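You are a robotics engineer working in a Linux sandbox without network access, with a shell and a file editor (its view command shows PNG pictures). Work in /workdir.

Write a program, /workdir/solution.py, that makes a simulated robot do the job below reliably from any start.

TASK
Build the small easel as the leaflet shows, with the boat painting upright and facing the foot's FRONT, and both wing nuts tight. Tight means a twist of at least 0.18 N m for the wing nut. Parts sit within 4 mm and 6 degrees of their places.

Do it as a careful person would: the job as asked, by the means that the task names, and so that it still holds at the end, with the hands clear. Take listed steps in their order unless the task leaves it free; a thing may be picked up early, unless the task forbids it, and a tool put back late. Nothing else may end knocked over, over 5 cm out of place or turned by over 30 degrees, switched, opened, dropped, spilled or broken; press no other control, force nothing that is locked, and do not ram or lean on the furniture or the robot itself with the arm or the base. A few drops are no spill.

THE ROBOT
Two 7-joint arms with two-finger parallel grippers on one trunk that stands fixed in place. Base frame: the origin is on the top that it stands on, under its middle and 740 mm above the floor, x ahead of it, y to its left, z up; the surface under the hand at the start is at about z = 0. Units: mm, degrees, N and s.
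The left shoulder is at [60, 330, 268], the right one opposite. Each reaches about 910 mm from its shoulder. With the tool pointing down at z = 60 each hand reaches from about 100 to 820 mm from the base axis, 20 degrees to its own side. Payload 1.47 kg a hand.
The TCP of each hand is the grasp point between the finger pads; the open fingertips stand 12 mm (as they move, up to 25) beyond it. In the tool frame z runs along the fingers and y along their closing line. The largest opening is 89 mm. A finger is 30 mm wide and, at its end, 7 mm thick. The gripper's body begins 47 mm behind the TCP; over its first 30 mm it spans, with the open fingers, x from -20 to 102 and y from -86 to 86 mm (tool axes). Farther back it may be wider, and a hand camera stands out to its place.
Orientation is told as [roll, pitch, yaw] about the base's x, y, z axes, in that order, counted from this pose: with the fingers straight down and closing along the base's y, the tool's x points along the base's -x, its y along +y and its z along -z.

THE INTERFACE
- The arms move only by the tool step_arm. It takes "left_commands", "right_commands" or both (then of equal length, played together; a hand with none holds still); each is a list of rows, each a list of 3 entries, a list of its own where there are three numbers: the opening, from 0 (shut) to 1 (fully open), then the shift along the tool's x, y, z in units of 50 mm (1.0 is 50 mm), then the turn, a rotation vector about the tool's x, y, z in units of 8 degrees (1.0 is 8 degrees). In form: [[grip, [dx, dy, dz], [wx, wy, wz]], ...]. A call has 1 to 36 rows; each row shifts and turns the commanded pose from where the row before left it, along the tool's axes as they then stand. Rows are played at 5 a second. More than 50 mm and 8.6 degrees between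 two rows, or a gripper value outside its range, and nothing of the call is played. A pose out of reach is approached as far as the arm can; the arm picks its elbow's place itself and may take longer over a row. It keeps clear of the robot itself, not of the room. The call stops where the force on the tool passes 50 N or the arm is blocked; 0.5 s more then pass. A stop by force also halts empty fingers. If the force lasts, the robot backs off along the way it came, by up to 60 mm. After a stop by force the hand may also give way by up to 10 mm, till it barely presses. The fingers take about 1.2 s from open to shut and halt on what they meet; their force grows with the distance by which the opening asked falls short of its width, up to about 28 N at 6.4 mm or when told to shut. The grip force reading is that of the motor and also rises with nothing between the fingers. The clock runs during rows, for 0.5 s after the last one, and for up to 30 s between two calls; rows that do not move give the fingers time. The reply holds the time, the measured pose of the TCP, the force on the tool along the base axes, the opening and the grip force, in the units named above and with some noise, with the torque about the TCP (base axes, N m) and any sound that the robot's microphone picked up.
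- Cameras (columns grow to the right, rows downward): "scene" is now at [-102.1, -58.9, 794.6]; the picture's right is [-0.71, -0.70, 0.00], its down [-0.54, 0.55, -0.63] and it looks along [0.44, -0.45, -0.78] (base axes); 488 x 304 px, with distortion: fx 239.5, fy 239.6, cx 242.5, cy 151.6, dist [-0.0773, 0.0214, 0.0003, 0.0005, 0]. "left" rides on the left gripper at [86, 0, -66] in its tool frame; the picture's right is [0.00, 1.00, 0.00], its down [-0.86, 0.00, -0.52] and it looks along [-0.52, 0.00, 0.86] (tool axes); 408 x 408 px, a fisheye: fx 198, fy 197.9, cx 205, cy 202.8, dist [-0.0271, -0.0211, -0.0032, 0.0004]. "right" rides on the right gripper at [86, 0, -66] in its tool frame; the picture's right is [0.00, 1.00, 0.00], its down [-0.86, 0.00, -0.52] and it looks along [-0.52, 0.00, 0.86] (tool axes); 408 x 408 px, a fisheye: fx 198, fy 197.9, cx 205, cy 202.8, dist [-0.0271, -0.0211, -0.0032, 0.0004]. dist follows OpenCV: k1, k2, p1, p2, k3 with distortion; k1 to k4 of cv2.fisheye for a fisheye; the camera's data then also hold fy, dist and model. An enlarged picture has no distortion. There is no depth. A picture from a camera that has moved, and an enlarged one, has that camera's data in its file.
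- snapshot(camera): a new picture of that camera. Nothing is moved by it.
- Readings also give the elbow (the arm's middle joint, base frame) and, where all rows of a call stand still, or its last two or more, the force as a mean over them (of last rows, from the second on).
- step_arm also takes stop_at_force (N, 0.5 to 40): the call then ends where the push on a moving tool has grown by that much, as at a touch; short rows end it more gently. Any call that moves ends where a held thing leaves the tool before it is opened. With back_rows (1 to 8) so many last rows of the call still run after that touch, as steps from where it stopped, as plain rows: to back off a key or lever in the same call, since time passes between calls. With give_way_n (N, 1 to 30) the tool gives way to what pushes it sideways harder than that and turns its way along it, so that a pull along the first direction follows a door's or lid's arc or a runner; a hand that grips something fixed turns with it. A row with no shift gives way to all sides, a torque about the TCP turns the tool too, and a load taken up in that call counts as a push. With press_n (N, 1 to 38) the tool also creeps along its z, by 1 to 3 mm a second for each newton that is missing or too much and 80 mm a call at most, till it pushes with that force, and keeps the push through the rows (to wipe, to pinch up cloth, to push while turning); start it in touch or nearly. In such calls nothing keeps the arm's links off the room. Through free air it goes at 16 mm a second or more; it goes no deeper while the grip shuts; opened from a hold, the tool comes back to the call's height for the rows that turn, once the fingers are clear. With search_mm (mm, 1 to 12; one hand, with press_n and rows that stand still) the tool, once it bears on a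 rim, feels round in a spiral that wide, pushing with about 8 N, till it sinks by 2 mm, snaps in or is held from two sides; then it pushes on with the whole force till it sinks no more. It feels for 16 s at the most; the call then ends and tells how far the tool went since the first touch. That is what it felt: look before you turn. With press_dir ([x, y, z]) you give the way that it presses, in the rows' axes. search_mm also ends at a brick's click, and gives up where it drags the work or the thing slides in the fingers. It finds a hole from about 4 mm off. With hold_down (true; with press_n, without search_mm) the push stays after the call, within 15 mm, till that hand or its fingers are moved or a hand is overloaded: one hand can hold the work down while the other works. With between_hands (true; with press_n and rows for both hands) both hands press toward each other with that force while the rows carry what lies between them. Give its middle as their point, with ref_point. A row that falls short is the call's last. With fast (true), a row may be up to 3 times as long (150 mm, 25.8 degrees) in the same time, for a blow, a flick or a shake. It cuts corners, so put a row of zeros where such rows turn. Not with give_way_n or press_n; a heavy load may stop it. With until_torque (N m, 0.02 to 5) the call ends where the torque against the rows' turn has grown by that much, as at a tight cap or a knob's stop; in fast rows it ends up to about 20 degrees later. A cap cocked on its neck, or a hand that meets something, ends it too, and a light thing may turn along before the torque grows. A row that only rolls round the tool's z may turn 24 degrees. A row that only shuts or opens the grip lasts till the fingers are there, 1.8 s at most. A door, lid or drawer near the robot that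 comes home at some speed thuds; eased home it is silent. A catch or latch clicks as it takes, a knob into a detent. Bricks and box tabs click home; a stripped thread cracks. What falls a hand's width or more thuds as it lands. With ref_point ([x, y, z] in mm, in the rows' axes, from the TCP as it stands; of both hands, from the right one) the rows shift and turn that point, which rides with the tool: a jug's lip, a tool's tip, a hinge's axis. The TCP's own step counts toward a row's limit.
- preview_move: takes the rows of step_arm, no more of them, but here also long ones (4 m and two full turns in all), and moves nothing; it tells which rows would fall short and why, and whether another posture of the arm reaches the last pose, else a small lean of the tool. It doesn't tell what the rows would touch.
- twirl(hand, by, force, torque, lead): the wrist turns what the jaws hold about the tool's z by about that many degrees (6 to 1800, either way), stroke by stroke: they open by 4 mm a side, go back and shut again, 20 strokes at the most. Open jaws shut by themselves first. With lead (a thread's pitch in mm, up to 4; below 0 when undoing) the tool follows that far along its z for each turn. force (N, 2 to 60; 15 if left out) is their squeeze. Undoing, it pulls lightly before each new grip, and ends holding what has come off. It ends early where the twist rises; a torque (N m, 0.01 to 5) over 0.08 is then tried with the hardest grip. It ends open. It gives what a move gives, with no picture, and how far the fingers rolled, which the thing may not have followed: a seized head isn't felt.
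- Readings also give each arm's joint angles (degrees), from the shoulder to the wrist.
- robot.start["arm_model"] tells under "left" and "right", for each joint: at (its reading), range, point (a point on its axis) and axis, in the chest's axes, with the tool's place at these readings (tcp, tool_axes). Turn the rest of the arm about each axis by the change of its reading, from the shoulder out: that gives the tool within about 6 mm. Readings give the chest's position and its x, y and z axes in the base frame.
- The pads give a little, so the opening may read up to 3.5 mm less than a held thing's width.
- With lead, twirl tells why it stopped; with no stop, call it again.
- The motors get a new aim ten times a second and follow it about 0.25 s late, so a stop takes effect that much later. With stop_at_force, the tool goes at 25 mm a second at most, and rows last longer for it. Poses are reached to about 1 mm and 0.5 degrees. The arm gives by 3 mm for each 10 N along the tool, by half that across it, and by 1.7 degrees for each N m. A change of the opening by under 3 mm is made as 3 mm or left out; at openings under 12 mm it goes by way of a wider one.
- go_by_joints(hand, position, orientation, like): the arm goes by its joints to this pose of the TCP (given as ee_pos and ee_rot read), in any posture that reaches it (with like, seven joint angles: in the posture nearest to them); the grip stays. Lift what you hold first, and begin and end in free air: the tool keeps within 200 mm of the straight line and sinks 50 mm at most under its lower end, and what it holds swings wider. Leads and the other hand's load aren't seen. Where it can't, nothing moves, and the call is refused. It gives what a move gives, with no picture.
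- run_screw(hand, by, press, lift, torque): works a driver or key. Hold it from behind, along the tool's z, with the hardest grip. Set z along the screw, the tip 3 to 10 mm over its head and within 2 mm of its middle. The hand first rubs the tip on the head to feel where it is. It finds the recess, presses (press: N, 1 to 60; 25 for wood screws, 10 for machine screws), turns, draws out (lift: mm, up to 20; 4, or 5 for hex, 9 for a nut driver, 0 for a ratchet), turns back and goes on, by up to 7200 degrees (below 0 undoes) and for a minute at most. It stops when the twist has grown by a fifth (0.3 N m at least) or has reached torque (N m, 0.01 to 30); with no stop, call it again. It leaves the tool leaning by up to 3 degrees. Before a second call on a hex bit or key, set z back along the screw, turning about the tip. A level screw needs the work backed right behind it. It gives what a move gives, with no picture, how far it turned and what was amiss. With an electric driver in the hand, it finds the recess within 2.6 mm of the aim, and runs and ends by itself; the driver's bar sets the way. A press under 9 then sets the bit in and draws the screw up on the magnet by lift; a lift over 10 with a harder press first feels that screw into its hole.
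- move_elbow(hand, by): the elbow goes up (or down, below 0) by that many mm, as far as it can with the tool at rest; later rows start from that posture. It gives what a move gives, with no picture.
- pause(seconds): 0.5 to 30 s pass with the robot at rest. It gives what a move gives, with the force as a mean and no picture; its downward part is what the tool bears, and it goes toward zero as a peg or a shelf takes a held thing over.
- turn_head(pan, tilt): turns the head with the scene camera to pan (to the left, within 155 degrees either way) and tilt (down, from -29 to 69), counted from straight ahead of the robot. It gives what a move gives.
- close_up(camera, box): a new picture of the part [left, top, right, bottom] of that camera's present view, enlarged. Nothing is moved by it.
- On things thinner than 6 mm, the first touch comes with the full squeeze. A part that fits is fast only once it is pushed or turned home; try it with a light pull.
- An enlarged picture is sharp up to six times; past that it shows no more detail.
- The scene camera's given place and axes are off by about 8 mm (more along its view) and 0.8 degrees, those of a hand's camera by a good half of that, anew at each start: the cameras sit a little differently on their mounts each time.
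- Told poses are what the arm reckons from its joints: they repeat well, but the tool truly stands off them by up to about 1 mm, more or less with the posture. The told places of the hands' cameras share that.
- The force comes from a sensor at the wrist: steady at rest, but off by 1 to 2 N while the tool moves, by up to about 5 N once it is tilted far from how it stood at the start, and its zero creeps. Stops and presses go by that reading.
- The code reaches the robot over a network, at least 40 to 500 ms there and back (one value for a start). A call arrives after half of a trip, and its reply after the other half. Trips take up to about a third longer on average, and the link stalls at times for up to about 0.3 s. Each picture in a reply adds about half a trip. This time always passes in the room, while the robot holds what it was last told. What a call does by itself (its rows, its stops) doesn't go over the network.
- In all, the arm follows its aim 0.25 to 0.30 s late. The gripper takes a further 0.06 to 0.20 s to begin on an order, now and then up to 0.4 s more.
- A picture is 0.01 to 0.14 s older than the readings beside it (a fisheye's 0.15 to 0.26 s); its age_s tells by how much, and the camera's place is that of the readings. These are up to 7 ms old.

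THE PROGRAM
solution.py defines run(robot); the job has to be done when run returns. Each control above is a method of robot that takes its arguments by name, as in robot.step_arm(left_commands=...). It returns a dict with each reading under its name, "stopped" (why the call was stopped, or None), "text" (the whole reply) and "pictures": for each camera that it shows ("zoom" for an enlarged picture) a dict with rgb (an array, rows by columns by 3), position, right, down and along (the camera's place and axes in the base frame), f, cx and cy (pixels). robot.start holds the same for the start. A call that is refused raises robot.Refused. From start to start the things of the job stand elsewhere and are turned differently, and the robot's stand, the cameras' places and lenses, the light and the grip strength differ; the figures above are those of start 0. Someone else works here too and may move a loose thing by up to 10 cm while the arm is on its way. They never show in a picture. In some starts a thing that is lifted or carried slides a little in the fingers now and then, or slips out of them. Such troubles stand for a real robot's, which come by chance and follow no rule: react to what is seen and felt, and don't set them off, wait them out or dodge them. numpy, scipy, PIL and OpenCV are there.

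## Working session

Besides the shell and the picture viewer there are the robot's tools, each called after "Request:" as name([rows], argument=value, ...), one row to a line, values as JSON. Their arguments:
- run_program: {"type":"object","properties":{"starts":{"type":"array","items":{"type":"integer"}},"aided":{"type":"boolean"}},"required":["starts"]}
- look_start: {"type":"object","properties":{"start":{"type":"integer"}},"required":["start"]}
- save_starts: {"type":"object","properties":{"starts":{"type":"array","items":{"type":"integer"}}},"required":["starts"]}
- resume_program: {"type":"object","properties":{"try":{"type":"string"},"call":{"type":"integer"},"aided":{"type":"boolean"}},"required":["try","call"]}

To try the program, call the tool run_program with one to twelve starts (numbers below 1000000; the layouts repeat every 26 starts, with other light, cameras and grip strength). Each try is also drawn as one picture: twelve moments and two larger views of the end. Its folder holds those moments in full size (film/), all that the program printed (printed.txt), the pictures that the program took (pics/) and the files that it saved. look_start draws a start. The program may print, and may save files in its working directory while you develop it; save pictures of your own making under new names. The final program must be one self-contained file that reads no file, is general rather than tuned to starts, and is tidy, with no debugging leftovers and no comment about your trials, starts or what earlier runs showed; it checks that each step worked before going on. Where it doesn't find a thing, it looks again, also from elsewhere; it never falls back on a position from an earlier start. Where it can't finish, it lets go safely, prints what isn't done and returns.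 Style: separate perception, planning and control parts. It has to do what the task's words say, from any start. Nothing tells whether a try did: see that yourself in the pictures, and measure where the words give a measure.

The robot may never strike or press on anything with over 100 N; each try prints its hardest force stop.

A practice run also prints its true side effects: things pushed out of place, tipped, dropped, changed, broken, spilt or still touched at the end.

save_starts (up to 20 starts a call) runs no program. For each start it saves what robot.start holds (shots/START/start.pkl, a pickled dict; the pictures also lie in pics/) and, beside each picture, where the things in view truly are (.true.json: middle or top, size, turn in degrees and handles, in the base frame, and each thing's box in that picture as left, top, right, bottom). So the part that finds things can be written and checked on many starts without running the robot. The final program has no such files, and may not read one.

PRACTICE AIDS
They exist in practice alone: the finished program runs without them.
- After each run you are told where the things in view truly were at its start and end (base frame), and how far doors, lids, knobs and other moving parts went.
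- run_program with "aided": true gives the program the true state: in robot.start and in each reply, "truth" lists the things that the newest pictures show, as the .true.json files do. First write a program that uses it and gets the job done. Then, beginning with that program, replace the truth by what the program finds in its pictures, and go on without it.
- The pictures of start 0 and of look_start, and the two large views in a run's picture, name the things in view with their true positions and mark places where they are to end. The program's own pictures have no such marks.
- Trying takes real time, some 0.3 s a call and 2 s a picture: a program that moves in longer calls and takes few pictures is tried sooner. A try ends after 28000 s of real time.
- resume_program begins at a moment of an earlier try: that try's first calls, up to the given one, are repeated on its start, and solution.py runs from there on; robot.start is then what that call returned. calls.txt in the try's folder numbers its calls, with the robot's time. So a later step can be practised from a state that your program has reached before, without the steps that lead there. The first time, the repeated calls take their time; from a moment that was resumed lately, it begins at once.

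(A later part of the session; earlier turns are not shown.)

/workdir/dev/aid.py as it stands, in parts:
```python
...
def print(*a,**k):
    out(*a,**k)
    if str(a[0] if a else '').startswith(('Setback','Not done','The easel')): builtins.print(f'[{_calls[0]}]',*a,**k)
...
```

Request:
run_program(starts=[215,216,217,218,219,220,221,222,223,224,225,226])

```text
start 215: the program ran to its end; ended at 1602 s after 928 calls; force stops 0; side effects: none; picture: runs/075_start215/film.png
truly, at the start (base frame, mm): easel foot middle [551.0, -260.0, 22.0], turned 136.0 degrees; notched back rail middle [394.0, -6.0, 13.0], turned -127.0 degrees; easel upright middle [698.0, -296.0, 7.0], turned 136.0 degrees; dipper cup middle [499.0, 0.0, 16.0], turned -67.0 degrees; easel upright middle [720.0, -377.0, 7.0], turned 148.0 degrees; dipper cup middle [471.0, -362.0, 16.0], turned -11.0 degrees; easel ledge middle [732.0, -517.0, 11.0], turned -125.0 degrees; small boat painting middle [296.0, -157.0, 68.0], turned 163.0 degrees; canvas clamp middle [666.0, -135.0, 11.0], turned -48.0 degrees; head rail middle [482.0, -157.0, 6.0], turned -133.0 degrees; wing nut middle [396.0, 84.0, 11.0], turned -171.0 degrees; wing nut middle [320.0, 44.0, 9.0], turned -86.0 degrees; leaflet middle [370.0, -564.0, 133.0], turned 129.0 degrees; canvas holder middle [296.0, -157.0, 15.0], turned 163.0 degrees
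truly, at the end (base frame, mm): easel foot middle [550.0, -262.0, 22.0], turned 135.0 degrees; notched back rail middle [512.0, -301.0, 17.0], turned 135.0 degrees; easel upright middle [505.0, -209.0, 125.0], turned 134.0 degrees; dipper cup middle [646.0, -328.0, 58.0], turned -112.0 degrees; easel upright middle [603.0, -308.0, 125.0], turned -46.0 degrees; dipper cup middle [485.0, -167.0, 58.0], turned 23.0 degrees; easel ledge middle [563.0, -250.0, 55.0], turned 135.0 degrees; small boat painting middle [567.0, -247.0, 116.0], turned 135.0 degrees; canvas clamp middle [560.0, -252.0, 179.0], turned 135.0 degrees; head rail middle [554.0, -258.0, 227.0], turned 136.0 degrees; wing nut middle [505.0, -210.0, 243.0], turned -111.0 degrees; wing nut middle [603.0, -308.0, 243.0], turned -115.0 degrees; leaflet middle [370.0, -564.0, 133.0], turned 129.0 degrees
[121] Setback: the upright is not between the fingers.
[928] The easel is built, and both wing nuts are tight.

start 216: the program ran to its end; ended at 1296 s after 832 calls; force stops 0; side effects: none; picture: runs/075_start216/film.png
truly, at the start (base frame, mm): easel foot middle [575.0, -326.0, 22.0], turned 151.0 degrees; notched back rail middle [183.0, -9.0, 13.0], turned 150.0 degrees; easel upright middle [717.0, -394.0, 7.0], turned 137.0 degrees; dipper cup middle [129.0, -133.0, 16.0], turned 98.0 degrees; easel upright middle [731.0, -464.0, 7.0], turned 129.0 degrees; dipper cup middle [254.0, -152.0, 16.0], turned 127.0 degrees; easel ledge middle [829.0, -564.0, 11.0], turned 38.0 degrees; small boat painting middle [341.0, -256.0, 68.0], turned 129.0 degrees; canvas clamp middle [481.0, -163.0, 11.0], turned -134.0 degrees; head rail middle [388.0, -91.0, 6.0], turned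 -123.0 degrees; wing nut middle [287.0, 8.0, 11.0], turned -133.0 degrees; wing nut middle [364.0, -23.0, 11.0], turned -157.0 degrees; leaflet middle [382.0, -531.0, 133.0], turned 133.0 degrees; canvas holder middle [341.0, -256.0, 15.0], turned 129.0 degrees
truly, at the end (base frame, mm): easel foot middle [575.0, -328.0, 22.0], turned 150.0 degrees; notched back rail middle [548.0, -376.0, 17.0], turned 150.0 degrees; easel upright middle [638.0, -359.0, 125.0], turned -31.0 degrees; dipper cup middle [487.0, -253.0, 58.0], turned 134.0 degrees; easel upright middle [517.0, -289.0, 125.0], turned 148.0 degrees; dipper cup middle [683.0, -367.0, 58.0], turned 13.0 degrees; easel ledge middle [584.0, -313.0, 55.0], turned 150.0 degrees; small boat painting middle [586.0, -310.0, 116.0], turned 150.0 degrees; canvas clamp middle [583.0, -317.0, 179.0], turned 150.0 degrees; head rail middle [577.0, -324.0, 227.0], turned 150.0 degrees; wing nut middle [638.0, -359.0, 243.0], turned -120.0 degrees; wing nut middle [517.0, -289.0, 243.0], turned -119.0 degrees; leaflet middle [382.0, -531.0, 133.0], turned 133.0 degrees
[130] Setback: the ledge did not come along.
[832] The easel is built, and both wing nuts are tight.

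start 217: the program ran to its end; ended at 1391 s after 766 calls; force stops 0; side effects: none; picture: runs/075_start217/film.png
truly, at the start (base frame, mm): easel foot middle [599.0, -232.0, 22.0], turned 158.0 degrees; notched back rail middle [421.0, 5.0, 13.0], turned -136.0 degrees; easel upright middle [676.0, -383.0, 7.0], turned 137.0 degrees; dipper cup middle [303.0, 71.0, 16.0], turned 40.0 degrees; easel upright middle [736.0, -395.0, 7.0], turned 135.0 degrees; dipper cup middle [99.0, -89.0, 16.0], turned 17.0 degrees; easel ledge middle [784.0, -510.0, 11.0], turned -110.0 degrees; small boat painting middle [296.0, -165.0, 68.0], turned 104.0 degrees; canvas clamp middle [487.0, -91.0, 11.0], turned -127.0 degrees; head rail middle [432.0, -37.0, 6.0], turned -135.0 degrees; wing nut middle [418.0, 86.0, 11.0], turned -133.0 degrees; wing nut middle [231.0, -20.0, 11.0], turned -121.0 degrees; leaflet middle [406.0, -508.0, 133.0], turned 130.0 degrees; canvas holder middle [296.0, -165.0, 15.0], turned 104.0 degrees
truly, at the end (base frame, mm): easel foot middle [598.0, -234.0, 22.0], turned 157.0 degrees; notched back rail middle [576.0, -284.0, 17.0], turned 157.0 degrees; easel upright middle [535.0, -202.0, 125.0], turned -25.0 degrees; dipper cup middle [501.0, -170.0, 58.0], turned -24.0 degrees; easel upright middle [664.0, -256.0, 125.0], turned -24.0 degrees; dipper cup middle [710.0, -259.0, 58.0], turned -105.0 degrees; easel ledge middle [605.0, -217.0, 55.0], turned 157.0 degrees; small boat painting middle [606.0, -214.0, 116.0], turned 157.0 degrees; canvas clamp middle [603.0, -221.0, 179.0], turned 157.0 degrees; head rail middle [600.0, -230.0, 227.0], turned 158.0 degrees; wing nut middle [664.0, -256.0, 243.0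], turned -115.0 degrees; wing nut middle [535.0, -203.0, 243.0], turned -111.0 degrees; leaflet middle [406.0, -508.0, 133.0], turned 130.0 degrees
[766] The easel is built, and both wing nuts are tight.

start 218: the program ran to its end; ended at 1281 s after 817 calls; force stops 0; side effects: none; picture: runs/075_start218/film.png
truly, at the start (base frame, mm): easel foot middle [597.0, -270.0, 22.0], turned 137.0 degrees; notched back rail middle [426.0, 33.0, 13.0], turned -136.0 degrees; easel upright middle [682.0, -361.0, 7.0], turned 133.0 degrees; dipper cup middle [194.0, -61.0, 16.0], turned -174.0 degrees; easel upright middle [746.0, -374.0, 7.0], turned 137.0 degrees; dipper cup middle [289.0, 148.0, 16.0], turned -172.0 degrees; easel ledge middle [817.0, -467.0, 11.0], turned -113.0 degrees; small boat painting middle [287.0, -175.0, 68.0], turned 127.0 degrees; canvas clamp middle [473.0, -144.0, 11.0], turned -142.0 degrees; head rail middle [451.0, -46.0, 6.0], turned -149.0 degrees; wing nut middle [342.0, 110.0, 11.0], turned -122.0 degrees; wing nut middle [314.0, 33.0, 11.0], turned -103.0 degrees; leaflet middle [433.0, -497.0, 133.0], turned 131.0 degrees; canvas holder middle [287.0, -175.0, 15.0], turned 127.0 degrees
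truly, at the end (base frame, mm): easel foot middle [598.0, -269.0, 22.0], turned 137.0 degrees; notched back rail middle [560.0, -309.0, 17.0], turned 137.0 degrees; easel upright middle [550.0, -218.0, 125.0], turned -44.0 degrees; dipper cup middle [694.0, -331.0, 58.0], turned 62.0 degrees; easel upright middle [652.0, -312.0, 125.0], turned -45.0 degrees; dipper cup middle [529.0, -176.0, 58.0], turned 87.0 degrees; easel ledge middle [610.0, -256.0, 55.0], turned 137.0 degrees; small boat painting middle [612.0, -253.0, 116.0], turned 137.0 degrees; canvas clamp middle [607.0, -259.0, 179.0], turned 137.0 degrees; head rail middle [601.0, -265.0, 227.0], turned 138.0 degrees; wing nut middle [652.0, -312.0, 243.0], turned -112.0 degrees; wing nut middle [550.0, -218.0, 243.0], turned -114.0 degrees; leaflet middle [433.0, -497.0, 133.0], turned 131.0 degrees
[150] Setback: the back rail has moved between the fingers.
[817] The easel is built, and both wing nuts are tight.

start 219: the program ran to its end; ended at 1278 s after 783 calls; force stops 0; side effects: none; picture: runs/075_start219/film.png
truly, at the start (base frame, mm): easel foot middle [617.0, -346.0, 22.0], turned 121.0 degrees; notched back rail middle [284.0, -128.0, 13.0], turned 118.0 degrees; easel upright middle [676.0, -510.0, 7.0], turned 135.0 degrees; dipper cup middle [174.0, -156.0, 16.0], turned 54.0 degrees; easel upright middle [785.0, -509.0, 7.0], turned 136.0 degrees; dipper cup middle [181.0, -391.0, 16.0], turned 154.0 degrees; easel ledge middle [762.0, -663.0, 11.0], turned -135.0 degrees; small boat painting middle [389.0, -380.0, 68.0], turned 135.0 degrees; canvas clamp middle [511.0, -209.0, 11.0], turned -144.0 degrees; head rail middle [457.0, -148.0,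 6.0], turned -146.0 degrees; wing nut middle [422.0, -100.0, 11.0], turned -120.0 degrees; wing nut middle [388.0, -30.0, 11.0], turned -96.0 degrees; leaflet middle [367.0, -670.0, 133.0], turned 142.0 degrees; canvas holder middle [389.0, -380.0, 15.0], turned 135.0 degrees
truly, at the end (base frame, mm): easel foot middle [620.0, -345.0, 22.0], turned 121.0 degrees; notched back rail middle [573.0, -374.0, 17.0], turned 121.0 degrees; easel upright middle [589.0, -283.0, 125.0], turned -61.0 degrees; dipper cup middle [581.0, -237.0, 58.0], turned 131.0 degrees; easel upright middle [660.0, -403.0, 125.0], turned -61.0 degrees; dipper cup middle [695.0, -433.0, 58.0], turned 72.0 degrees; easel ledge middle [636.0, -337.0, 55.0], turned 120.0 degrees; small boat painting middle [640.0, -336.0, 116.0], turned 120.0 degrees; canvas clamp middle [632.0, -339.0, 179.0], turned 120.0 degrees; head rail middle [623.0, -342.0, 227.0], turned 121.0 degrees; wing nut middle [589.0, -283.0, 243.0], turned -112.0 degrees; wing nut middle [660.0, -403.0, 243.0], turned -129.0 degrees; leaflet middle [367.0, -670.0, 133.0], turned 142.0 degrees; canvas holder middle [389.0, -380.0, 15.0], turned 135.0 degrees
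[783] The easel is built, and both wing nuts are tight.

start 220: the program ran to its end; ended at 1401 s after 893 calls; force stops 0; side effects: none; picture: runs/075_start220/film.png
truly, at the start (base frame, mm): easel foot middle [586.0, -256.0, 22.0], turned 125.0 degrees; notched back rail middle [418.0, -46.0, 13.0], turned -119.0 degrees; easel upright middle [672.0, -379.0, 7.0], turned 133.0 degrees; dipper cup middle [158.0, -9.0, 16.0], turned -117.0 degrees; easel upright middle [757.0, -376.0, 7.0], turned 137.0 degrees; dipper cup middle [417.0, -337.0, 16.0], turned -33.0 degrees; easel ledge middle [783.0, -507.0, 11.0], turned -112.0 degrees; small boat painting middle [333.0, -175.0, 68.0], turned 150.0 degrees; canvas clamp middle [494.0, -91.0, 11.0], turned -142.0 degrees; head rail middle [738.0, -216.0, 6.0], turned 133.0 degrees; wing nut middle [408.0, 62.0, 9.0], turned -32.0 degrees; wing nut middle [265.0, -31.0, 9.0], turned -165.0 degrees; leaflet middle [401.0, -594.0, 133.0], turned 133.0 degrees; canvas holder middle [333.0, -175.0, 15.0], turned 150.0 degrees
truly, at the end (base frame, mm): easel foot middle [584.0, -258.0, 22.0], turned 125.0 degrees; notched back rail middle [540.0, -290.0, 17.0], turned 125.0 degrees; easel upright middle [549.0, -198.0, 125.0], turned -57.0 degrees; dipper cup middle [666.0, -341.0, 58.0], turned 165.0 degrees; easel upright middle [628.0, -313.0, 125.0], turned -57.0 degrees; dipper cup middle [539.0, -154.0, 58.0], turned 60.0 degrees; easel ledge middle [599.0, -249.0, 55.0], turned 124.0 degrees; small boat painting middle [602.0, -247.0, 116.0], turned 124.0 degrees; canvas clamp middle [596.0, -251.0, 179.0], turned 124.0 degrees; head rail middle [588.0, -255.0, 227.0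], turned 125.0 degrees; wing nut middle [549.0, -199.0, 243.0], turned 73.0 degrees; wing nut middle [628.0, -313.0, 243.0], turned 54.0 degrees; leaflet middle [401.0, -594.0, 133.0], turned 133.0 degrees
[473] Setback: the fingers met something over the head rail.
[893] The easel is built, and both wing nuts are tight.

start 221: the program ran to its end; ended at 1845 s after 1234 calls; force stops 0; side effects: none; picture: runs/075_start221/film.png
truly, at the start (base frame, mm): easel foot middle [545.0, -270.0, 22.0], turned 159.0 degrees; notched back rail middle [217.0, -47.0, 13.0], turned -135.0 degrees; easel upright middle [683.0, -338.0, 7.0], turned 137.0 degrees; dipper cup middle [231.0, 48.0, 16.0], turned -90.0 degrees; easel upright middle [724.0, -384.0, 7.0], turned 131.0 degrees; dipper cup middle [178.0, 92.0, 16.0], turned -131.0 degrees; easel ledge middle [764.0, -537.0, 11.0], turned 70.0 degrees; small boat painting middle [292.0, -181.0, 68.0], turned 110.0 degrees; canvas clamp middle [468.0, -96.0, 11.0], turned -134.0 degrees; head rail middle [376.0, -35.0, 6.0], turned -120.0 degrees; wing nut middle [323.0, 81.0, 11.0], turned -138.0 degrees; wing nut middle [369.0, 59.0, 11.0], turned -130.0 degrees; leaflet middle [387.0, -548.0, 133.0], turned 127.0 degrees; canvas holder middle [292.0, -181.0, 15.0], turned 110.0 degrees
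truly, at the end (base frame, mm): easel foot middle [542.0, -271.0, 22.0], turned 158.0 degrees; notched back rail middle [520.0, -322.0, 17.0], turned 158.0 degrees; easel upright middle [608.0, -294.0, 125.0], turned -24.0 degrees; dipper cup middle [654.0, -296.0, 58.0], turned -150.0 degrees; easel upright middle [479.0, -241.0, 125.0], turned 157.0 degrees; dipper cup middle [444.0, -209.0, 58.0], turned -77.0 degrees; easel ledge middle [548.0, -255.0, 55.0], turned 158.0 degrees; small boat painting middle [550.0, -253.0, 116.0], turned 158.0 degrees; canvas clamp middle [547.0, -259.0, 179.0], turned 157.0 degrees; head rail middle [543.0, -267.0, 227.0], turned 158.0 degrees; wing nut middle [608.0, -294.0, 243.0], turned 70.0 degrees; wing nut middle [479.0, -241.0, 243.0], turned -112.0 degrees; leaflet middle [387.0, -548.0, 133.0], turned 127.0 degrees
[259] Setback: the back rail does not go down into its place.
[309] Setback: the back rail is not where it was.
[356] Setback: the arm was stopped on its way: stopped (right hand): the held thing left the tool; the commanded pose is now the measured one.
[867] Setback: the arm was stopped on its way: stopped (right hand): the held thing left the tool; the commanded pose is now the measured one.
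[972] Setback: the wing nut is not between the fingers.
[1234] The easel is built, and both wing nuts are tight.

start 222: the program ran to its end; ended at 1461 s after 801 calls; force stops 0; side effects: none; picture: runs/075_start222/film.png
truly, at the start (base frame, mm): easel foot middle [570.0, -256.0, 22.0], turned -172.0 degrees; notched back rail middle [389.0, -9.0, 13.0], turned -121.0 degrees; easel upright middle [695.0, -352.0, 7.0], turned 137.0 degrees; dipper cup middle [546.0, 33.0, 16.0], turned -132.0 degrees; easel upright middle [722.0, -409.0, 7.0], turned 138.0 degrees; dipper cup middle [432.0, -350.0, 16.0], turned -26.0 degrees; easel ledge middle [773.0, -505.0, 11.0], turned -153.0 degrees; small boat painting middle [301.0, -177.0, 68.0], turned 122.0 degrees; canvas clamp middle [652.0, -103.0, 11.0], turned -47.0 degrees; head rail middle [427.0, -88.0, 6.0], turned -131.0 degrees; wing nut middle [411.0, 121.0, 11.0], turned -169.0 degrees; wing nut middle [368.0, 70.0, 11.0], turned -132.0 degrees; leaflet middle [411.0, -587.0, 133.0], turned 138.0 degrees; canvas holder middle [301.0, -177.0, 15.0], turned 122.0 degrees
truly, at the end (base frame, mm): easel foot middle [569.0, -254.0, 22.0], turned -172.0 degrees; notched back rail middle [576.0, -308.0, 17.0], turned -172.0 degrees; easel upright middle [637.0, -239.0, 125.0], turned 7.0 degrees; dipper cup middle [678.0, -217.0, 58.0], turned -164.0 degrees; easel upright middle [499.0, -258.0, 125.0], turned -174.0 degrees; dipper cup middle [454.0, -247.0, 58.0], turned 19.0 degrees; easel ledge middle [567.0, -236.0, 55.0], turned -172.0 degrees; small boat painting middle [567.0, -232.0, 116.0], turned -172.0 degrees; canvas clamp middle [567.0, -240.0, 179.0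], turned -172.0 degrees; head rail middle [568.0, -249.0, 227.0], turned -172.0 degrees; wing nut middle [499.0, -258.0, 243.0], turned -123.0 degrees; wing nut middle [637.0, -239.0, 243.0], turned -121.0 degrees; leaflet middle [411.0, -587.0, 133.0], turned 138.0 degrees
[235] Setback: the upright is not where it was.
[801] The easel is built, and both wing nuts are tight.

start 223: the program ran to its end; ended at 1398 s after 833 calls; force stops 0; side effects: none; picture: runs/075_start223/film.png
truly, at the start (base frame, mm): easel foot middle [578.0, -311.0, 22.0], turned -133.0 degrees; notched back rail middle [402.0, -37.0, 13.0], turned -133.0 degrees; easel upright middle [717.0, -386.0, 7.0], turned 148.0 degrees; dipper cup middle [171.0, -78.0, 16.0], turned -174.0 degrees; easel upright middle [710.0, -537.0, 7.0], turned 135.0 degrees; dipper cup middle [286.0, -30.0, 16.0], turned -48.0 degrees; easel ledge middle [784.0, -634.0, 11.0], turned 47.0 degrees; small boat painting middle [340.0, -288.0, 68.0], turned 127.0 degrees; canvas clamp middle [481.0, -184.0, 11.0], turned -128.0 degrees; head rail middle [404.0, -142.0, 6.0], turned -139.0 degrees; wing nut middle [399.0, 63.0, 11.0], turned -143.0 degrees; wing nut middle [350.0, 32.0, 9.0], turned 103.0 degrees; leaflet middle [361.0, -608.0, 133.0], turned 133.0 degrees; canvas holder middle [340.0, -288.0, 15.0], turned 127.0 degrees
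truly, at the end (base frame, mm): easel foot middle [578.0, -309.0, 22.0], turned -134.0 degrees; notched back rail middle [617.0, -347.0, 17.0], turned -134.0 degrees; easel upright middle [526.0, -356.0, 125.0], turned 45.0 degrees; dipper cup middle [485.0, -376.0, 58.0], turned 24.0 degrees; easel upright middle [622.0, -255.0, 125.0], turned -135.0 degrees; dipper cup middle [640.0, -211.0, 58.0], turned -43.0 degrees; easel ledge middle [565.0, -296.0, 55.0], turned -133.0 degrees; small boat painting middle [563.0, -293.0, 116.0], turned -133.0 degrees; canvas clamp middle [568.0, -299.0, 179.0], turned -133.0 degrees; head rail middle [573.0, -305.0, 227.0], turned -133.0 degrees; wing nut middle [622.0, -255.0, 243.0], turned -125.0 degrees; wing nut middle [526.0, -356.0, 243.0], turned -124.0 degrees; canvas holder middle [340.0, -288.0, 15.0], turned 127.0 degrees
[833] The easel is built, and both wing nuts are tight.

start 224: the program ran to its end; ended at 1668 s after 869 calls; force stops 0; side effects: none; picture: runs/075_start224/film.png
truly, at the start (base frame, mm): easel foot middle [613.0, -380.0, 22.0], turned -59.0 degrees; notched back rail middle [442.0, -113.0, 13.0], turned 27.0 degrees; easel upright middle [741.0, -461.0, 7.0], turned 137.0 degrees; dipper cup middle [646.0, -185.0, 16.0], turned -57.0 degrees; easel upright middle [800.0, -479.0, 7.0], turned 137.0 degrees; dipper cup middle [356.0, 26.0, 16.0], turned 32.0 degrees; easel ledge middle [835.0, -592.0, 11.0], turned -121.0 degrees; small boat painting middle [369.0, -319.0, 68.0], turned 139.0 degrees; canvas clamp middle [509.0, -222.0, 11.0], turned -131.0 degrees; head rail middle [246.0, -191.0, 6.0], turned 30.0 degrees; wing nut middle [442.0,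 -7.0, 9.0], turned 139.0 degrees; wing nut middle [355.0, -59.0, 9.0], turned -30.0 degrees; canvas holder middle [369.0, -319.0, 15.0], turned 139.0 degrees; leaflet middle [443.0, -643.0, 133.0], turned 143.0 degrees
truly, at the end (base frame, mm): easel foot middle [612.0, -382.0, 22.0], turned -59.0 degrees; notched back rail middle [659.0, -354.0, 17.0], turned -59.0 degrees; easel upright middle [573.0, -324.0, 125.0], turned -61.0 degrees; dipper cup middle [538.0, -294.0, 58.0], turned -96.0 degrees; easel upright middle [644.0, -444.0, 125.0], turned -60.0 degrees; dipper cup middle [652.0, -490.0, 58.0], turned -27.0 degrees; easel ledge middle [597.0, -391.0, 55.0], turned -60.0 degrees; small boat painting middle [595.0, -393.0, 116.0], turned -59.0 degrees; canvas clamp middle [601.0, -389.0, 179.0], turned -60.0 degrees; head rail middle [608.0, -385.0, 227.0], turned -59.0 degrees; wing nut middle [573.0, -324.0, 243.0], turned -131.0 degrees; wing nut middle [644.0, -444.0, 243.0], turned 50.0 degrees; leaflet middle [443.0, -643.0, 133.0], turned 143.0 degrees; canvas holder middle [369.0, -319.0, 15.0], turned 139.0 degrees
[315] Setback: the ledge did not come along.
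[869] The easel is built, and both wing nuts are tight.

start 225: the program ran to its end; ended at 1168 s after 788 calls; force stops 0; side effects: none; picture: runs/075_start225/film.png
truly, at the start (base frame, mm): easel foot middle [514.0, -213.0, 22.0], turned 45.0 degrees; notched back rail middle [324.0, 50.0, 13.0], turned -142.0 degrees; easel upright middle [628.0, -288.0, 7.0], turned 138.0 degrees; dipper cup middle [188.0, 96.0, 16.0], turned 49.0 degrees; easel upright middle [665.0, -325.0, 7.0], turned 135.0 degrees; dipper cup middle [306.0, 231.0, 16.0], turned -57.0 degrees; easel ledge middle [775.0, -396.0, 11.0], turned -116.0 degrees; small boat painting middle [231.0, -91.0, 68.0], turned 103.0 degrees; canvas clamp middle [424.0, -20.0, 11.0], turned -132.0 degrees; head rail middle [618.0, -102.0, 6.0], turned -37.0 degrees; wing nut middle [438.0, 94.0, 9.0], turned -137.0 degrees; wing nut middle [250.0, 67.0, 11.0], turned -88.0 degrees; leaflet middle [408.0, -493.0, 133.0], turned 156.0 degrees; canvas holder middle [231.0, -91.0, 15.0], turned 103.0 degrees
truly, at the end (base frame, mm): easel foot middle [517.0, -214.0, 22.0], turned 44.0 degrees; notched back rail middle [478.0, -175.0, 17.0], turned -136.0 degrees; easel upright middle [470.0, -267.0, 125.0], turned 42.0 degrees; dipper cup middle [612.0, -149.0, 58.0], turned 76.0 degrees; easel upright middle [570.0, -169.0, 125.0], turned -137.0 degrees; dipper cup middle [450.0, -307.0, 58.0], turned -153.0 degrees; easel ledge middle [529.0, -226.0, 55.0], turned 44.0 degrees; small boat painting middle [532.0, -228.0, 116.0], turned 45.0 degrees; canvas clamp middle [526.0, -224.0, 179.0], turned 44.0 degrees; head rail middle [521.0, -218.0, 227.0], turned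 45.0 degrees; wing nut middle [470.0, -266.0, 243.0], turned -104.0 degrees; wing nut middle [570.0, -169.0, 243.0], turned -106.0 degrees; leaflet middle [408.0, -493.0, 133.0], turned 156.0 degrees
[788] The easel is built, and both wing nuts are tight.

start 226: the program ran to its end; ended at 1144 s after 740 calls; force stops 0; side effects: none; picture: runs/075_start226/film.png
truly, at the start (base frame, mm): easel foot middle [572.0, -278.0, 22.0], turned 153.0 degrees; notched back rail middle [418.0, -3.0, 13.0], turned 49.0 degrees; easel upright middle [692.0, -358.0, 7.0], turned 137.0 degrees; dipper cup middle [274.0, -16.0, 16.0], turned 71.0 degrees; easel upright middle [766.0, -376.0, 7.0], turned 140.0 degrees; dipper cup middle [167.0, -160.0, 16.0], turned -51.0 degrees; easel ledge middle [821.0, -495.0, 11.0], turned 68.0 degrees; small boat painting middle [322.0, -194.0, 68.0], turned 163.0 degrees; canvas clamp middle [534.0, -88.0, 11.0], turned -136.0 degrees; head rail middle [452.0, -62.0, 6.0], turned -133.0 degrees; wing nut middle [385.0, 93.0, 11.0], turned -136.0 degrees; wing nut middle [358.0, 18.0, 11.0], turned -94.0 degrees; leaflet middle [446.0, -521.0, 133.0], turned 141.0 degrees; canvas holder middle [322.0, -194.0, 15.0], turned 163.0 degrees
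truly, at the end (base frame, mm): easel foot middle [574.0, -276.0, 22.0], turned 152.0 degrees; notched back rail middle [548.0, -324.0, 17.0], turned -28.0 degrees; easel upright middle [514.0, -239.0, 125.0], turned 150.0 degrees; dipper cup middle [484.0, -204.0, 58.0], turned 104.0 degrees; easel upright middle [638.0, -304.0, 125.0], turned -28.0 degrees; dipper cup middle [684.0, -311.0, 58.0], turned 179.0 degrees; easel ledge middle [583.0, -260.0, 55.0], turned 152.0 degrees; small boat painting middle [585.0, -257.0, 116.0], turned 152.0 degrees; canvas clamp middle [581.0, -264.0, 179.0], turned 152.0 degrees; head rail middle [575.0, -271.0, 227.0], turned 153.0 degrees; wing nut middle [514.0, -239.0, 243.0], turned -120.0 degrees; wing nut middle [638.0, -304.0, 243.0], turned -117.0 degrees; leaflet middle [446.0, -521.0, 133.0], turned 141.0 degrees
[740] The easel is built, and both wing nuts are tight.
```

```bash
cd /workdir/dev; for s in 215 216 224 220; do echo "=== $s"; grep -v "^final\|^    " ../runs/075_start$s/log.txt | grep -B9 -A4 "SETBACK" | cut -c1-190; done
```

```text
=== 215
calib 7 [-1.16 -0.14  4.47 -0.6  -0.21 -0.22 -0.01  5.93 -2.51  0.04 -0.02  0.18] [0.1 0.3 0.3 0.5 0.3 0.3 0.8] [np.float64(0.91), np.float64(0.92), np.float64(0.9), np.float64(0.91), np.flo
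[107] move upright False 0.47 [  4.  45.   0.  77.   0.  59. -41.]
[112] sight#1 upright sup 0.97 n 374 [ 0.93  0.64  0.03 -0.01  0.01 -0.08]
[118] sight#2 upright sup 0.98 n 187 [ 0.2  -0.19 -0.12 -0.02  0.02  0.07]
[120] closed 19.9 [0.3 0.5 0.1] [ 0.65 -0.48 -0.02 -0.    0.14  0.16]
Setback: the upright is not between the fingers.
[121] SETBACK the upright is not between the fingers None [ 711.1 -282.3   72.2] 13.7
doubtful upright 0.0
[162] fallen upright 0.84 3 (array([ 628., -417.,    7.]), array([-0., -1.,  0.]))
[178] fallen upright 0.79 3 (array([ 680., -278.,   14.]), array([-1., -0., -0.]))
[178] move upright False 6.52 [ 10.  57.   0.  52.  -9.  83. -36.]
=== 216
calib 7 [-6.23 -0.69 -0.3  -0.07  0.14  0.08  3.08  4.24  0.01  0.01  0.08 -0.04] [0.4 0.4 0.4 0.2 0.4 0.3 0.6] [np.float64(0.91), np.float64(0.94), np.float64(0.94), np.float64(0.95), np.fl
[111] move ledge True 5.8 [-18.  61.   0.  60. -48.  30.  70.]
[117] sight#1 ledge sup 0.93 n 666 [ 0.48 -0.05 -0.24 -0.02  0.03  0.03]
[123] sight#2 ledge sup 0.85 n 263 [-0.4   0.22 -0.22 -0.04  0.03 -0.2 ]
[125] pulled [-0.2 -3.5 -2. ] 88.8
[130] sight#3 ledge sup 0.39 n 274 [-18.92   4.34   0.88  -0.27   0.33  -9.29]
Setback: the ledge did not come along.
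[130] SETBACK the ledge did not come along None [ 768.2 -592.6   83.5] 88.8
doubtful ledge 0.33
[170] fallen ledge 0.78 3 (array([ 804., -526.,   11.]), array([-0.,  0.,  1.]))
[170] move ledge False 1.52 [-17.  64.   0.  46.   9.  57. -34.]
[176] sight#4 ledge sup 0.95 n 784 [ 0.18  0.18 -0.29  0.   -0.03  0.03]
=== 224
[289] SLID#25 upright sup 0.74 n 102 [-0.09  0.13  3.85 -0.09  1.62  0.01]
[294] sight#26 upright sup 0.85 n 315 [-0.    0.18  0.58 -0.09  0.01  0.08]
[294] confirm True 0.58
[294] move ledge True 7.09 [-22.  69.   0.  50. -18.  20.  24.]
[302] sight#27 ledge sup 0.85 n 611 [ 0.55  0.42 -0.19 -0.03  0.   -0.02]
[308] sight#28 ledge sup 1.00 n 195 [-0.15 -0.05  0.   -0.01 -0.   -0.03]
[310] pulled [ 1.1 -0.5  2.1] 88.8
[315] sight#29 ledge sup 0.35 n 221 [-11.1   -5.33   0.03  -0.     0.01 -16.63]
Setback: the ledge did not come along.
[315] SETBACK the ledge did not come along None [ 745.3 -596.5   83.2] 88.8
doubtful ledge 0.32
[341] fallen ledge 0.79 0 (array([ 758., -520.,   11.]), array([-0.,  0.,  1.]))
[358] plan ledge 0.0 1.68 76 [-16.  64.   0.  44.  -0.  73. 134.] [-8. 15.  0. 89. -0. 77. 51.]
[367] sight#30 ledge sup 0.83 n 806 [ 0.13  0.71 -0.11  0.   -0.01 -0.05]
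=== 220
[450] hold#51 canvas clamp sup 1.00 n 93 [ 0.39  0.33  0.06  0.    0.02 -0.02]
[454] down [-0.05 -1.63 -0.03 -0.2   0.12 -0.03] [-0.7 -0.4  3.9] [0.09 0.07 0.01]
[457] hold#52 canvas clamp sup 0.91 n 76 [-0.05  0.3   0.06  0.    0.01 -0.01]
[462] sight#53 canvas clamp sup 0.93 n 260 [ 0.38  0.04 -0.08 -0.02 -0.02 -0.2 ]
[462] confirm True 0.4
[462] plan head rail 0.0 0.14 46 [   9.   54.    0.   60.   -0.   66. -123.] [   8.   11.    0.   93.   -0.   76. -117.]
[469] sight#54 head rail sup 0.99 n 294 [-0.78  0.33 -0.38  0.03  0.02 -0.01]
[473] touch 8.34 [ 0.2 -0.4  0.9]
Setback: the fingers met something over the head rail.
[473] SETBACK the fingers met something over the head rail stopped in row 2 (right hand): the force on the tool changed by as much as was asked; the commanded pose now lies on the row's line
doubtful head rail 0.87
[509] plan head rail 1.0 1.18 46 [ 5. 61.  0. 47.  0. 72. 54.] [ 8. 11.  0. 93. -0. 77. 63.]
[515] sight#55 head rail sup 1.00 n 296 [ 0.31  0.33 -0.29 -0.03 -0.03 -0.23]
[521] sight#56 head rail sup 1.00 n 148 [-0.37  0.01  0.05 -0.01 -0.01  0.04]
```

```bash
cd /workdir/dev; grep -v "^final\|^    " ../runs/075_start221/log.txt | sed -n '/plan back rail/,/plan upright/p' | cut -c1-190 | head -100
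```

```text
[131] plan back rail 0.0 0.74 38 [ 61. -13.   0. 157.  -0.  35.  16.] [  1.  12.   0. 129.   0.  40.  22.]
[139] sight#4 back rail sup 0.99 n 201 [-0.65  0.44 -0.13  0.   -0.    0.01]
[145] sight#5 back rail sup 1.00 n 86 [-0.12 -0.16 -0.11 -0.02  0.02 -0.04]
[147] closed 16.0 [-0.3  0.  -0.1] [ 0.22 -0.23 -0.66  0.01 -0.08 -0.19]
[161] socket#6 foot sup 1.00 n 415 [-0.16  0.07  0.35  0.22  0.01  0.13]
[163] SLID#7 back rail sup 1.00 n 50 [-0.12 -0.64  0.87 -0.07 -1.73 -0.07]
[168] dip 1 0 1.3
[173] down [ 0.94  0.38 10.22  0.13 -0.07 -0.03] [-0.2 -0.2 -0.4] [ 0.02 -0.03  0.01]
[176] SLID#8 back rail sup 0.98 n 49 [ 0.6   0.22 -1.72  0.02  0.79  0.08]
[180] down [ 1.24 -0.05  8.92  0.06 -0.26  0.49] [-0.4  0.   0.1] [ 0.   -0.09  0.  ]
[183] SLID#9 back rail sup 1.00 n 56 [-0.07 -0.12  1.55 -0.01  3.62  0.01]
[187] down [ 0.69  1.04  9.89  0.24 -0.18 -0.23] [-0.1 -0.1 -0.5] [ 0.01 -0.01  0.  ]
[190] SLID#10 back rail sup 0.98 n 56 [ 1.29 -0.11 -3.11 -0.01 -0.49  0.04]
[194] down [ 0.43 -0.38 10.   -0.17 -0.29  0.15] [0.1 0.1 0.2] [ 0.01 -0.01  0.  ]
[197] SLID#11 back rail sup 0.98 n 57 [ 0.04  0.01  2.25 -0.01  4.01 -0.08]
[201] down [ 0.83  0.55 12.15  0.12  0.1   0.31] [-0.3 -0.1  0.1] [ 0.   -0.09  0.  ]
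[204] hold#12 back rail sup 0.98 n 58 [ 1.12  0.39  0.23  0.03 -0.24 -0.04]
resync 1.07 0.3
[210] down [-1.37  0.66 11.72 -0.24 -0.06 -0.21] [0.  0.  0.1] [-0.01 -0.07  0.  ]
[213] hold#13 back rail sup 0.98 n 58 [ 0.47 -0.15  0.16 -0.01 -0.13 -0.06]
resync 1.27 0.3
[219] down [ 0.34 -1.07 11.36 -0.26  0.07 -0.15] [-0.2 -0.2 -0.4] [ 0.03 -0.03  0.  ]
[222] hold#14 back rail sup 0.98 n 57 [ 0.13 -0.05  0.   -0.   -0.09 -0.01]
[226] down [ 0.46  1.17 11.25  0.24  0.16  0.41] [-0.3  0.   0.4] [-0.02 -0.14  0.  ]
[229] hold#15 back rail sup 0.98 n 55 [-0.37  0.16 -0.1   0.01  0.01  0.07]
[233] down [ 0.42 -0.38 10.25 -0.25 -0.25 -0.1 ] [-0.2  0.1 -0.4] [-0.01 -0.03  0.01]
[236] SLID#16 back rail sup 0.98 n 55 [ 0.4  -0.24 -3.79 -0.03 -0.81  0.01]
resync 1.01 0.22
[242] down [ 1.34 -0.71 10.22  0.42  0.05  0.33] [0.  0.1 0.2] [-0.01 -0.07 -0.01]
[245] hold#17 back rail sup 0.94 n 55 [-0.08  0.07 -0.14  0.01  0.03  0.03]
[249] down [-0.12  0.7  10.36  0.33  0.12  0.2 ] [ 0.  -0.3  0.7] [ 0.01  0.02 -0.03]
[252] SLID#18 back rail sup 0.92 n 54 [-0.08 -0.01 -0.2  -0.    1.55  0.  ]
[256] down [-0.04 -1.59 10.52  0.33 -0.32 -0.21] [0.5 0.2 0.1] [ 0.01 -0.02 -0.04]
[259] SLID#19 back rail sup 0.90 n 53 [ 0.44 -0.19 -1.74 -0.02 -1.4  -0.09]
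Setback: the back rail does not go down into its place.
[259] SETBACK the back rail does not go down into its place None [ 524.2 -321.1   43.6] 16.0
[268] put [ 0.64 -0.37 12.75 -0.08 -0.35  0.11] [-0.3 -0.1 -0.3]
[303] fallen back rail 0.88 3 (array([216., -49.,  13.]), array([-0., -0.,  1.]))
[303] plan back rail 1.0 1.55 38 [ 60.  -9.   0. 154.  -0.  35.  15.] [  0.  15.   0. 124.  -0.  41.  22.]
[309] sight#20 back rail sup 0.30 n 64 [-49.78 -35.03   0.02   0.    -0.01  -0.31]
Setback: the back rail is not where it was.
[309] SETBACK the back rail is not where it was None [230.5 -35.5  83.9] 48.3
doubtful back rail 0.07
[341] fallen back rail 0.82 3 (array([131., -97.,  13.]), array([-0.,  0.,  1.]))
[341] plan back rail 0.0 2.21 38 [ 73. -32.   0. 172.  -0.  40.  28.] [  1.  12.   0. 128.  -0.  40.  23.]
[346] sight#21 back rail sup 0.97 n 198 [ 0.06  0.6  -0.09  0.   -0.   -0.07]
[352] sight#22 back rail sup 1.00 n 86 [ 0.07 -0.19 -0.09 -0.02  0.02 -0.02]
[354] closed 16.0 [-0.4 -0.1  0.2] [-0.04  0.66 -0.48 -0.    0.02 -0.28]
Setback: the arm was stopped on its way: stopped (right hand): the held thing left the tool; the commanded pose is now the measured one.
[356] SETBACK the arm was stopped on its way: stopped (right hand): the held thing left the tool; the commanded pose is now the measured one stopped (right hand): the held thing left the too
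[385] fallen back rail 0.74 3 (array([240., -37.,   8.]), array([-0.,  1.,  0.]))
[385] move back rail False 1.55 [ 58.  -8.   0. 153.  -0.  35.  94.]
[391] sight#23 back rail sup 0.98 n 292 [-0.35  0.04  0.01  0.01  0.01 -0.03]
[397] sight#24 back rail sup 0.93 n 131 [-0.02  0.09 -0.13  0.02  0.02  0.06]
[399] closed 25.8 [-0.1 -0.4  0.3] [ 0.62  0.   -0.37 -0.   -0.06  0.02]
[403] hold#25 back rail sup 0.95 n 77 [-0.2  -0.81  0.05 -0.01  0.01  0.02]
[418] closed 16.0 [-1.  -0.6  0.3] [ 0.31 -0.2  -0.11 -0.    0.1   0.  ]
[427] put [-0.1  -0.54  1.   -0.1  -0.1   0.1 ] [-0.5 -0.4  0.4]
[432] sight#26 back rail sup 1.00 n 203 [ 1.23  0.35 -0.01  0.    0.01  0.24]
[432] plan back rail 0.0 1.14 38 [ 74.  21.   0. 115.   0.  44.  94.] [  1.  12.   0. 128.  -0.  40.  23.]
[437] sight#27 back rail sup 1.00 n 204 [-0.06  0.16  0.07  0.01  0.02 -0.02]
[443] sight#28 back rail sup 1.00 n 86 [ 0.06  0.12 -0.08  0.    0.01  0.  ]
[445] closed 16.0 [-0.3 -0.3  0. ] [ 0.36 -0.32 -0.73  0.1  -0.05  0.22]
[459] socket#29 foot sup 1.00 n 422 [-4.39 -0.76 -0.49  0.14  0.08 -0.29]
[461] SLID#30 back rail sup 1.00 n 51 [-0.16 -0.32  2.13 -0.04 -1.94  0.01]
[466] dip 1 0 0.91
[471] down [ 0.64 -0.03  0.61  0.04 -0.24 -0.12] [-0.2 -0.6  0.1] [ 0.09 -0.03  0.01]
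[472] SLID#31 back rail sup 1.00 n 50 [ 0.2  -0.2   0.25 -0.02 -1.17 -0.03]
[477] sight#32 back rail sup 1.00 n 203 [-0.26  0.13  0.11  0.01  0.02 -0.11]
[477] confirm True 0.32
[477] plan upright 0 0.28 42 [-10.  37.   0.  97.  52.  34. -92.] [ 32.  33.   0.  91. -30. 103. -31.]
```

```bash
cd /workdir/dev; python - <<'E'
import glob,re,collections,os
c=collections.defaultdict(collections.Counter); dips=collections.Counter(); sb=collections.Counter(); n=0; shorts=[]
for d in sorted(glob.glob('/workdir/runs/*')):
    name=os.path.basename(d)
    if int(name[:3]) not in (64,65,67,74,75) or not os.path.exists(d+'/log.txt'): continue
    L=open(d+'/log.txt').read().splitlines(); n+=1; cur=None; k=0; ds=[]
    for l in L:
        m=re.match(r'\[\d+\] plan ([a-z ]+)',l)
        if m: cur=m.group(1).strip(); k=0; ds=[]
        if re.match(r'\[\d+\] down',l): k+=1
        if re.match(r'\[\d+\] dip',l): ds.append(float(l.split()[-1]))
        if cur and (re.match(r'\[\d+\] confirm',l) or 'does not go down' in l and 'SETBACK' in l):
            c[cur][k]+=1
            if cur=='back rail': dips[len(ds)]+=1; shorts.append((ds[-1] if ds else None,k))
            cur=None
        if l.startswith('Setback'): sb[l[9:70]]+=1
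print(n)
for k,v in c.items(): print(k,sorted(v.items()))
print(dips); print(sorted(shorts,key=lambda s:-9 if s[0] is None else s[0]))
for k,v in sb.most_common(): print(v,k)
E
```

```text
60
back rail [(1, 55), (3, 2), (4, 1), (6, 1), (10, 1), (12, 1)]
upright [(1, 108), (2, 5), (3, 2), (4, 5)]
ledge [(1, 59), (2, 1)]
painting [(1, 60)]
canvas clamp [(1, 60)]
head rail [(1, 60)]
wing nut [(1, 117)]
dipper cup [(1, 112), (2, 1)]
Counter({1: 57, 2: 1, 7: 1, 3: 1, 4: 1})
[(-0.22, 1), (-0.16, 10), (-0.04, 1), (-0.03, 1), (-0.01, 1), (0.04, 1), (0.05, 1), (0.06, 1), (0.1, 1), (0.11, 1), (0.15, 1), (0.18, 1), (0.2, 1), (0.21, 1), (0.21, 1), (0.22, 1), (0.23, 1), (0.24, 3), (0.25, 1), (0.25, 1), (0.26, 1), (0.27, 1), (0.28, 1), (0.29, 1), (0.29, 1), (0.3, 1), (0.31, 1), (0.32, 1), (0.37, 1), (0.37, 1), (0.38, 1), (0.39, 1), (0.43, 1), (0.44, 1), (0.44, 1), (0.47, 1), (0.47, 1), (0.48, 1), (0.48, 1), (0.48, 1), (0.49, 1), (0.5, 1), (0.57, 3), (0.61, 6), (0.61, 1), (0.64, 1), (0.65, 1), (0.7, 1), (0.72, 1), (0.74, 1), (0.75, 1), (0.91, 1), (0.94, 1), (0.96, 1), (0.98, 1), (1.03, 1), (1.2, 1), (1.3, 12), (1.38, 1), (1.44, 1), (8.86, 4)]
17 the arm was stopped on its way: stopped (right hand): the hel
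11 the arm has no way to fit the wing nut.
8 the wing nut is not between the fingers.
7 no loose wing nut is in sight.
3 the fingers met something over the canvas clamp.
3 the upright is not where it was.
3 the arm was stopped on its way: stopped (right hand): the for
2 the back rail is not where it was.
2 the ledge has moved between the fingers.
2 the dipper cup is not between the fingers.
2 the arm has no way to fit the back rail.
2 the fingers met something over the upright.
2 the wing nut is not where it was.
2 the ledge did not come along.
1 the ledge is not between the fingers.
1 the dipper cup has moved between the fingers.
1 the wing nut has moved between the fingers.
1 out of place: painting.
1 the back rail has moved.
1 the foot is not where it was.
1 the arm falls short of its aim.
1 there is no free way for the arm.
1 the head rail has moved.
1 the hand met something.
1 the wing nut has moved.
1 the arm was stopped on its way: stopped (right hand): the arm
1 the canvas clamp is not between the fingers.
1 the back rail is not between the fingers.
1 the head rail is not between the fingers.
1 the head rail has moved between the fingers.
1 the upright is not between the fingers.
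1 the back rail has moved between the fingers.
1 the fingers met something over the head rail.
1 the back rail does not go down into its place.
```

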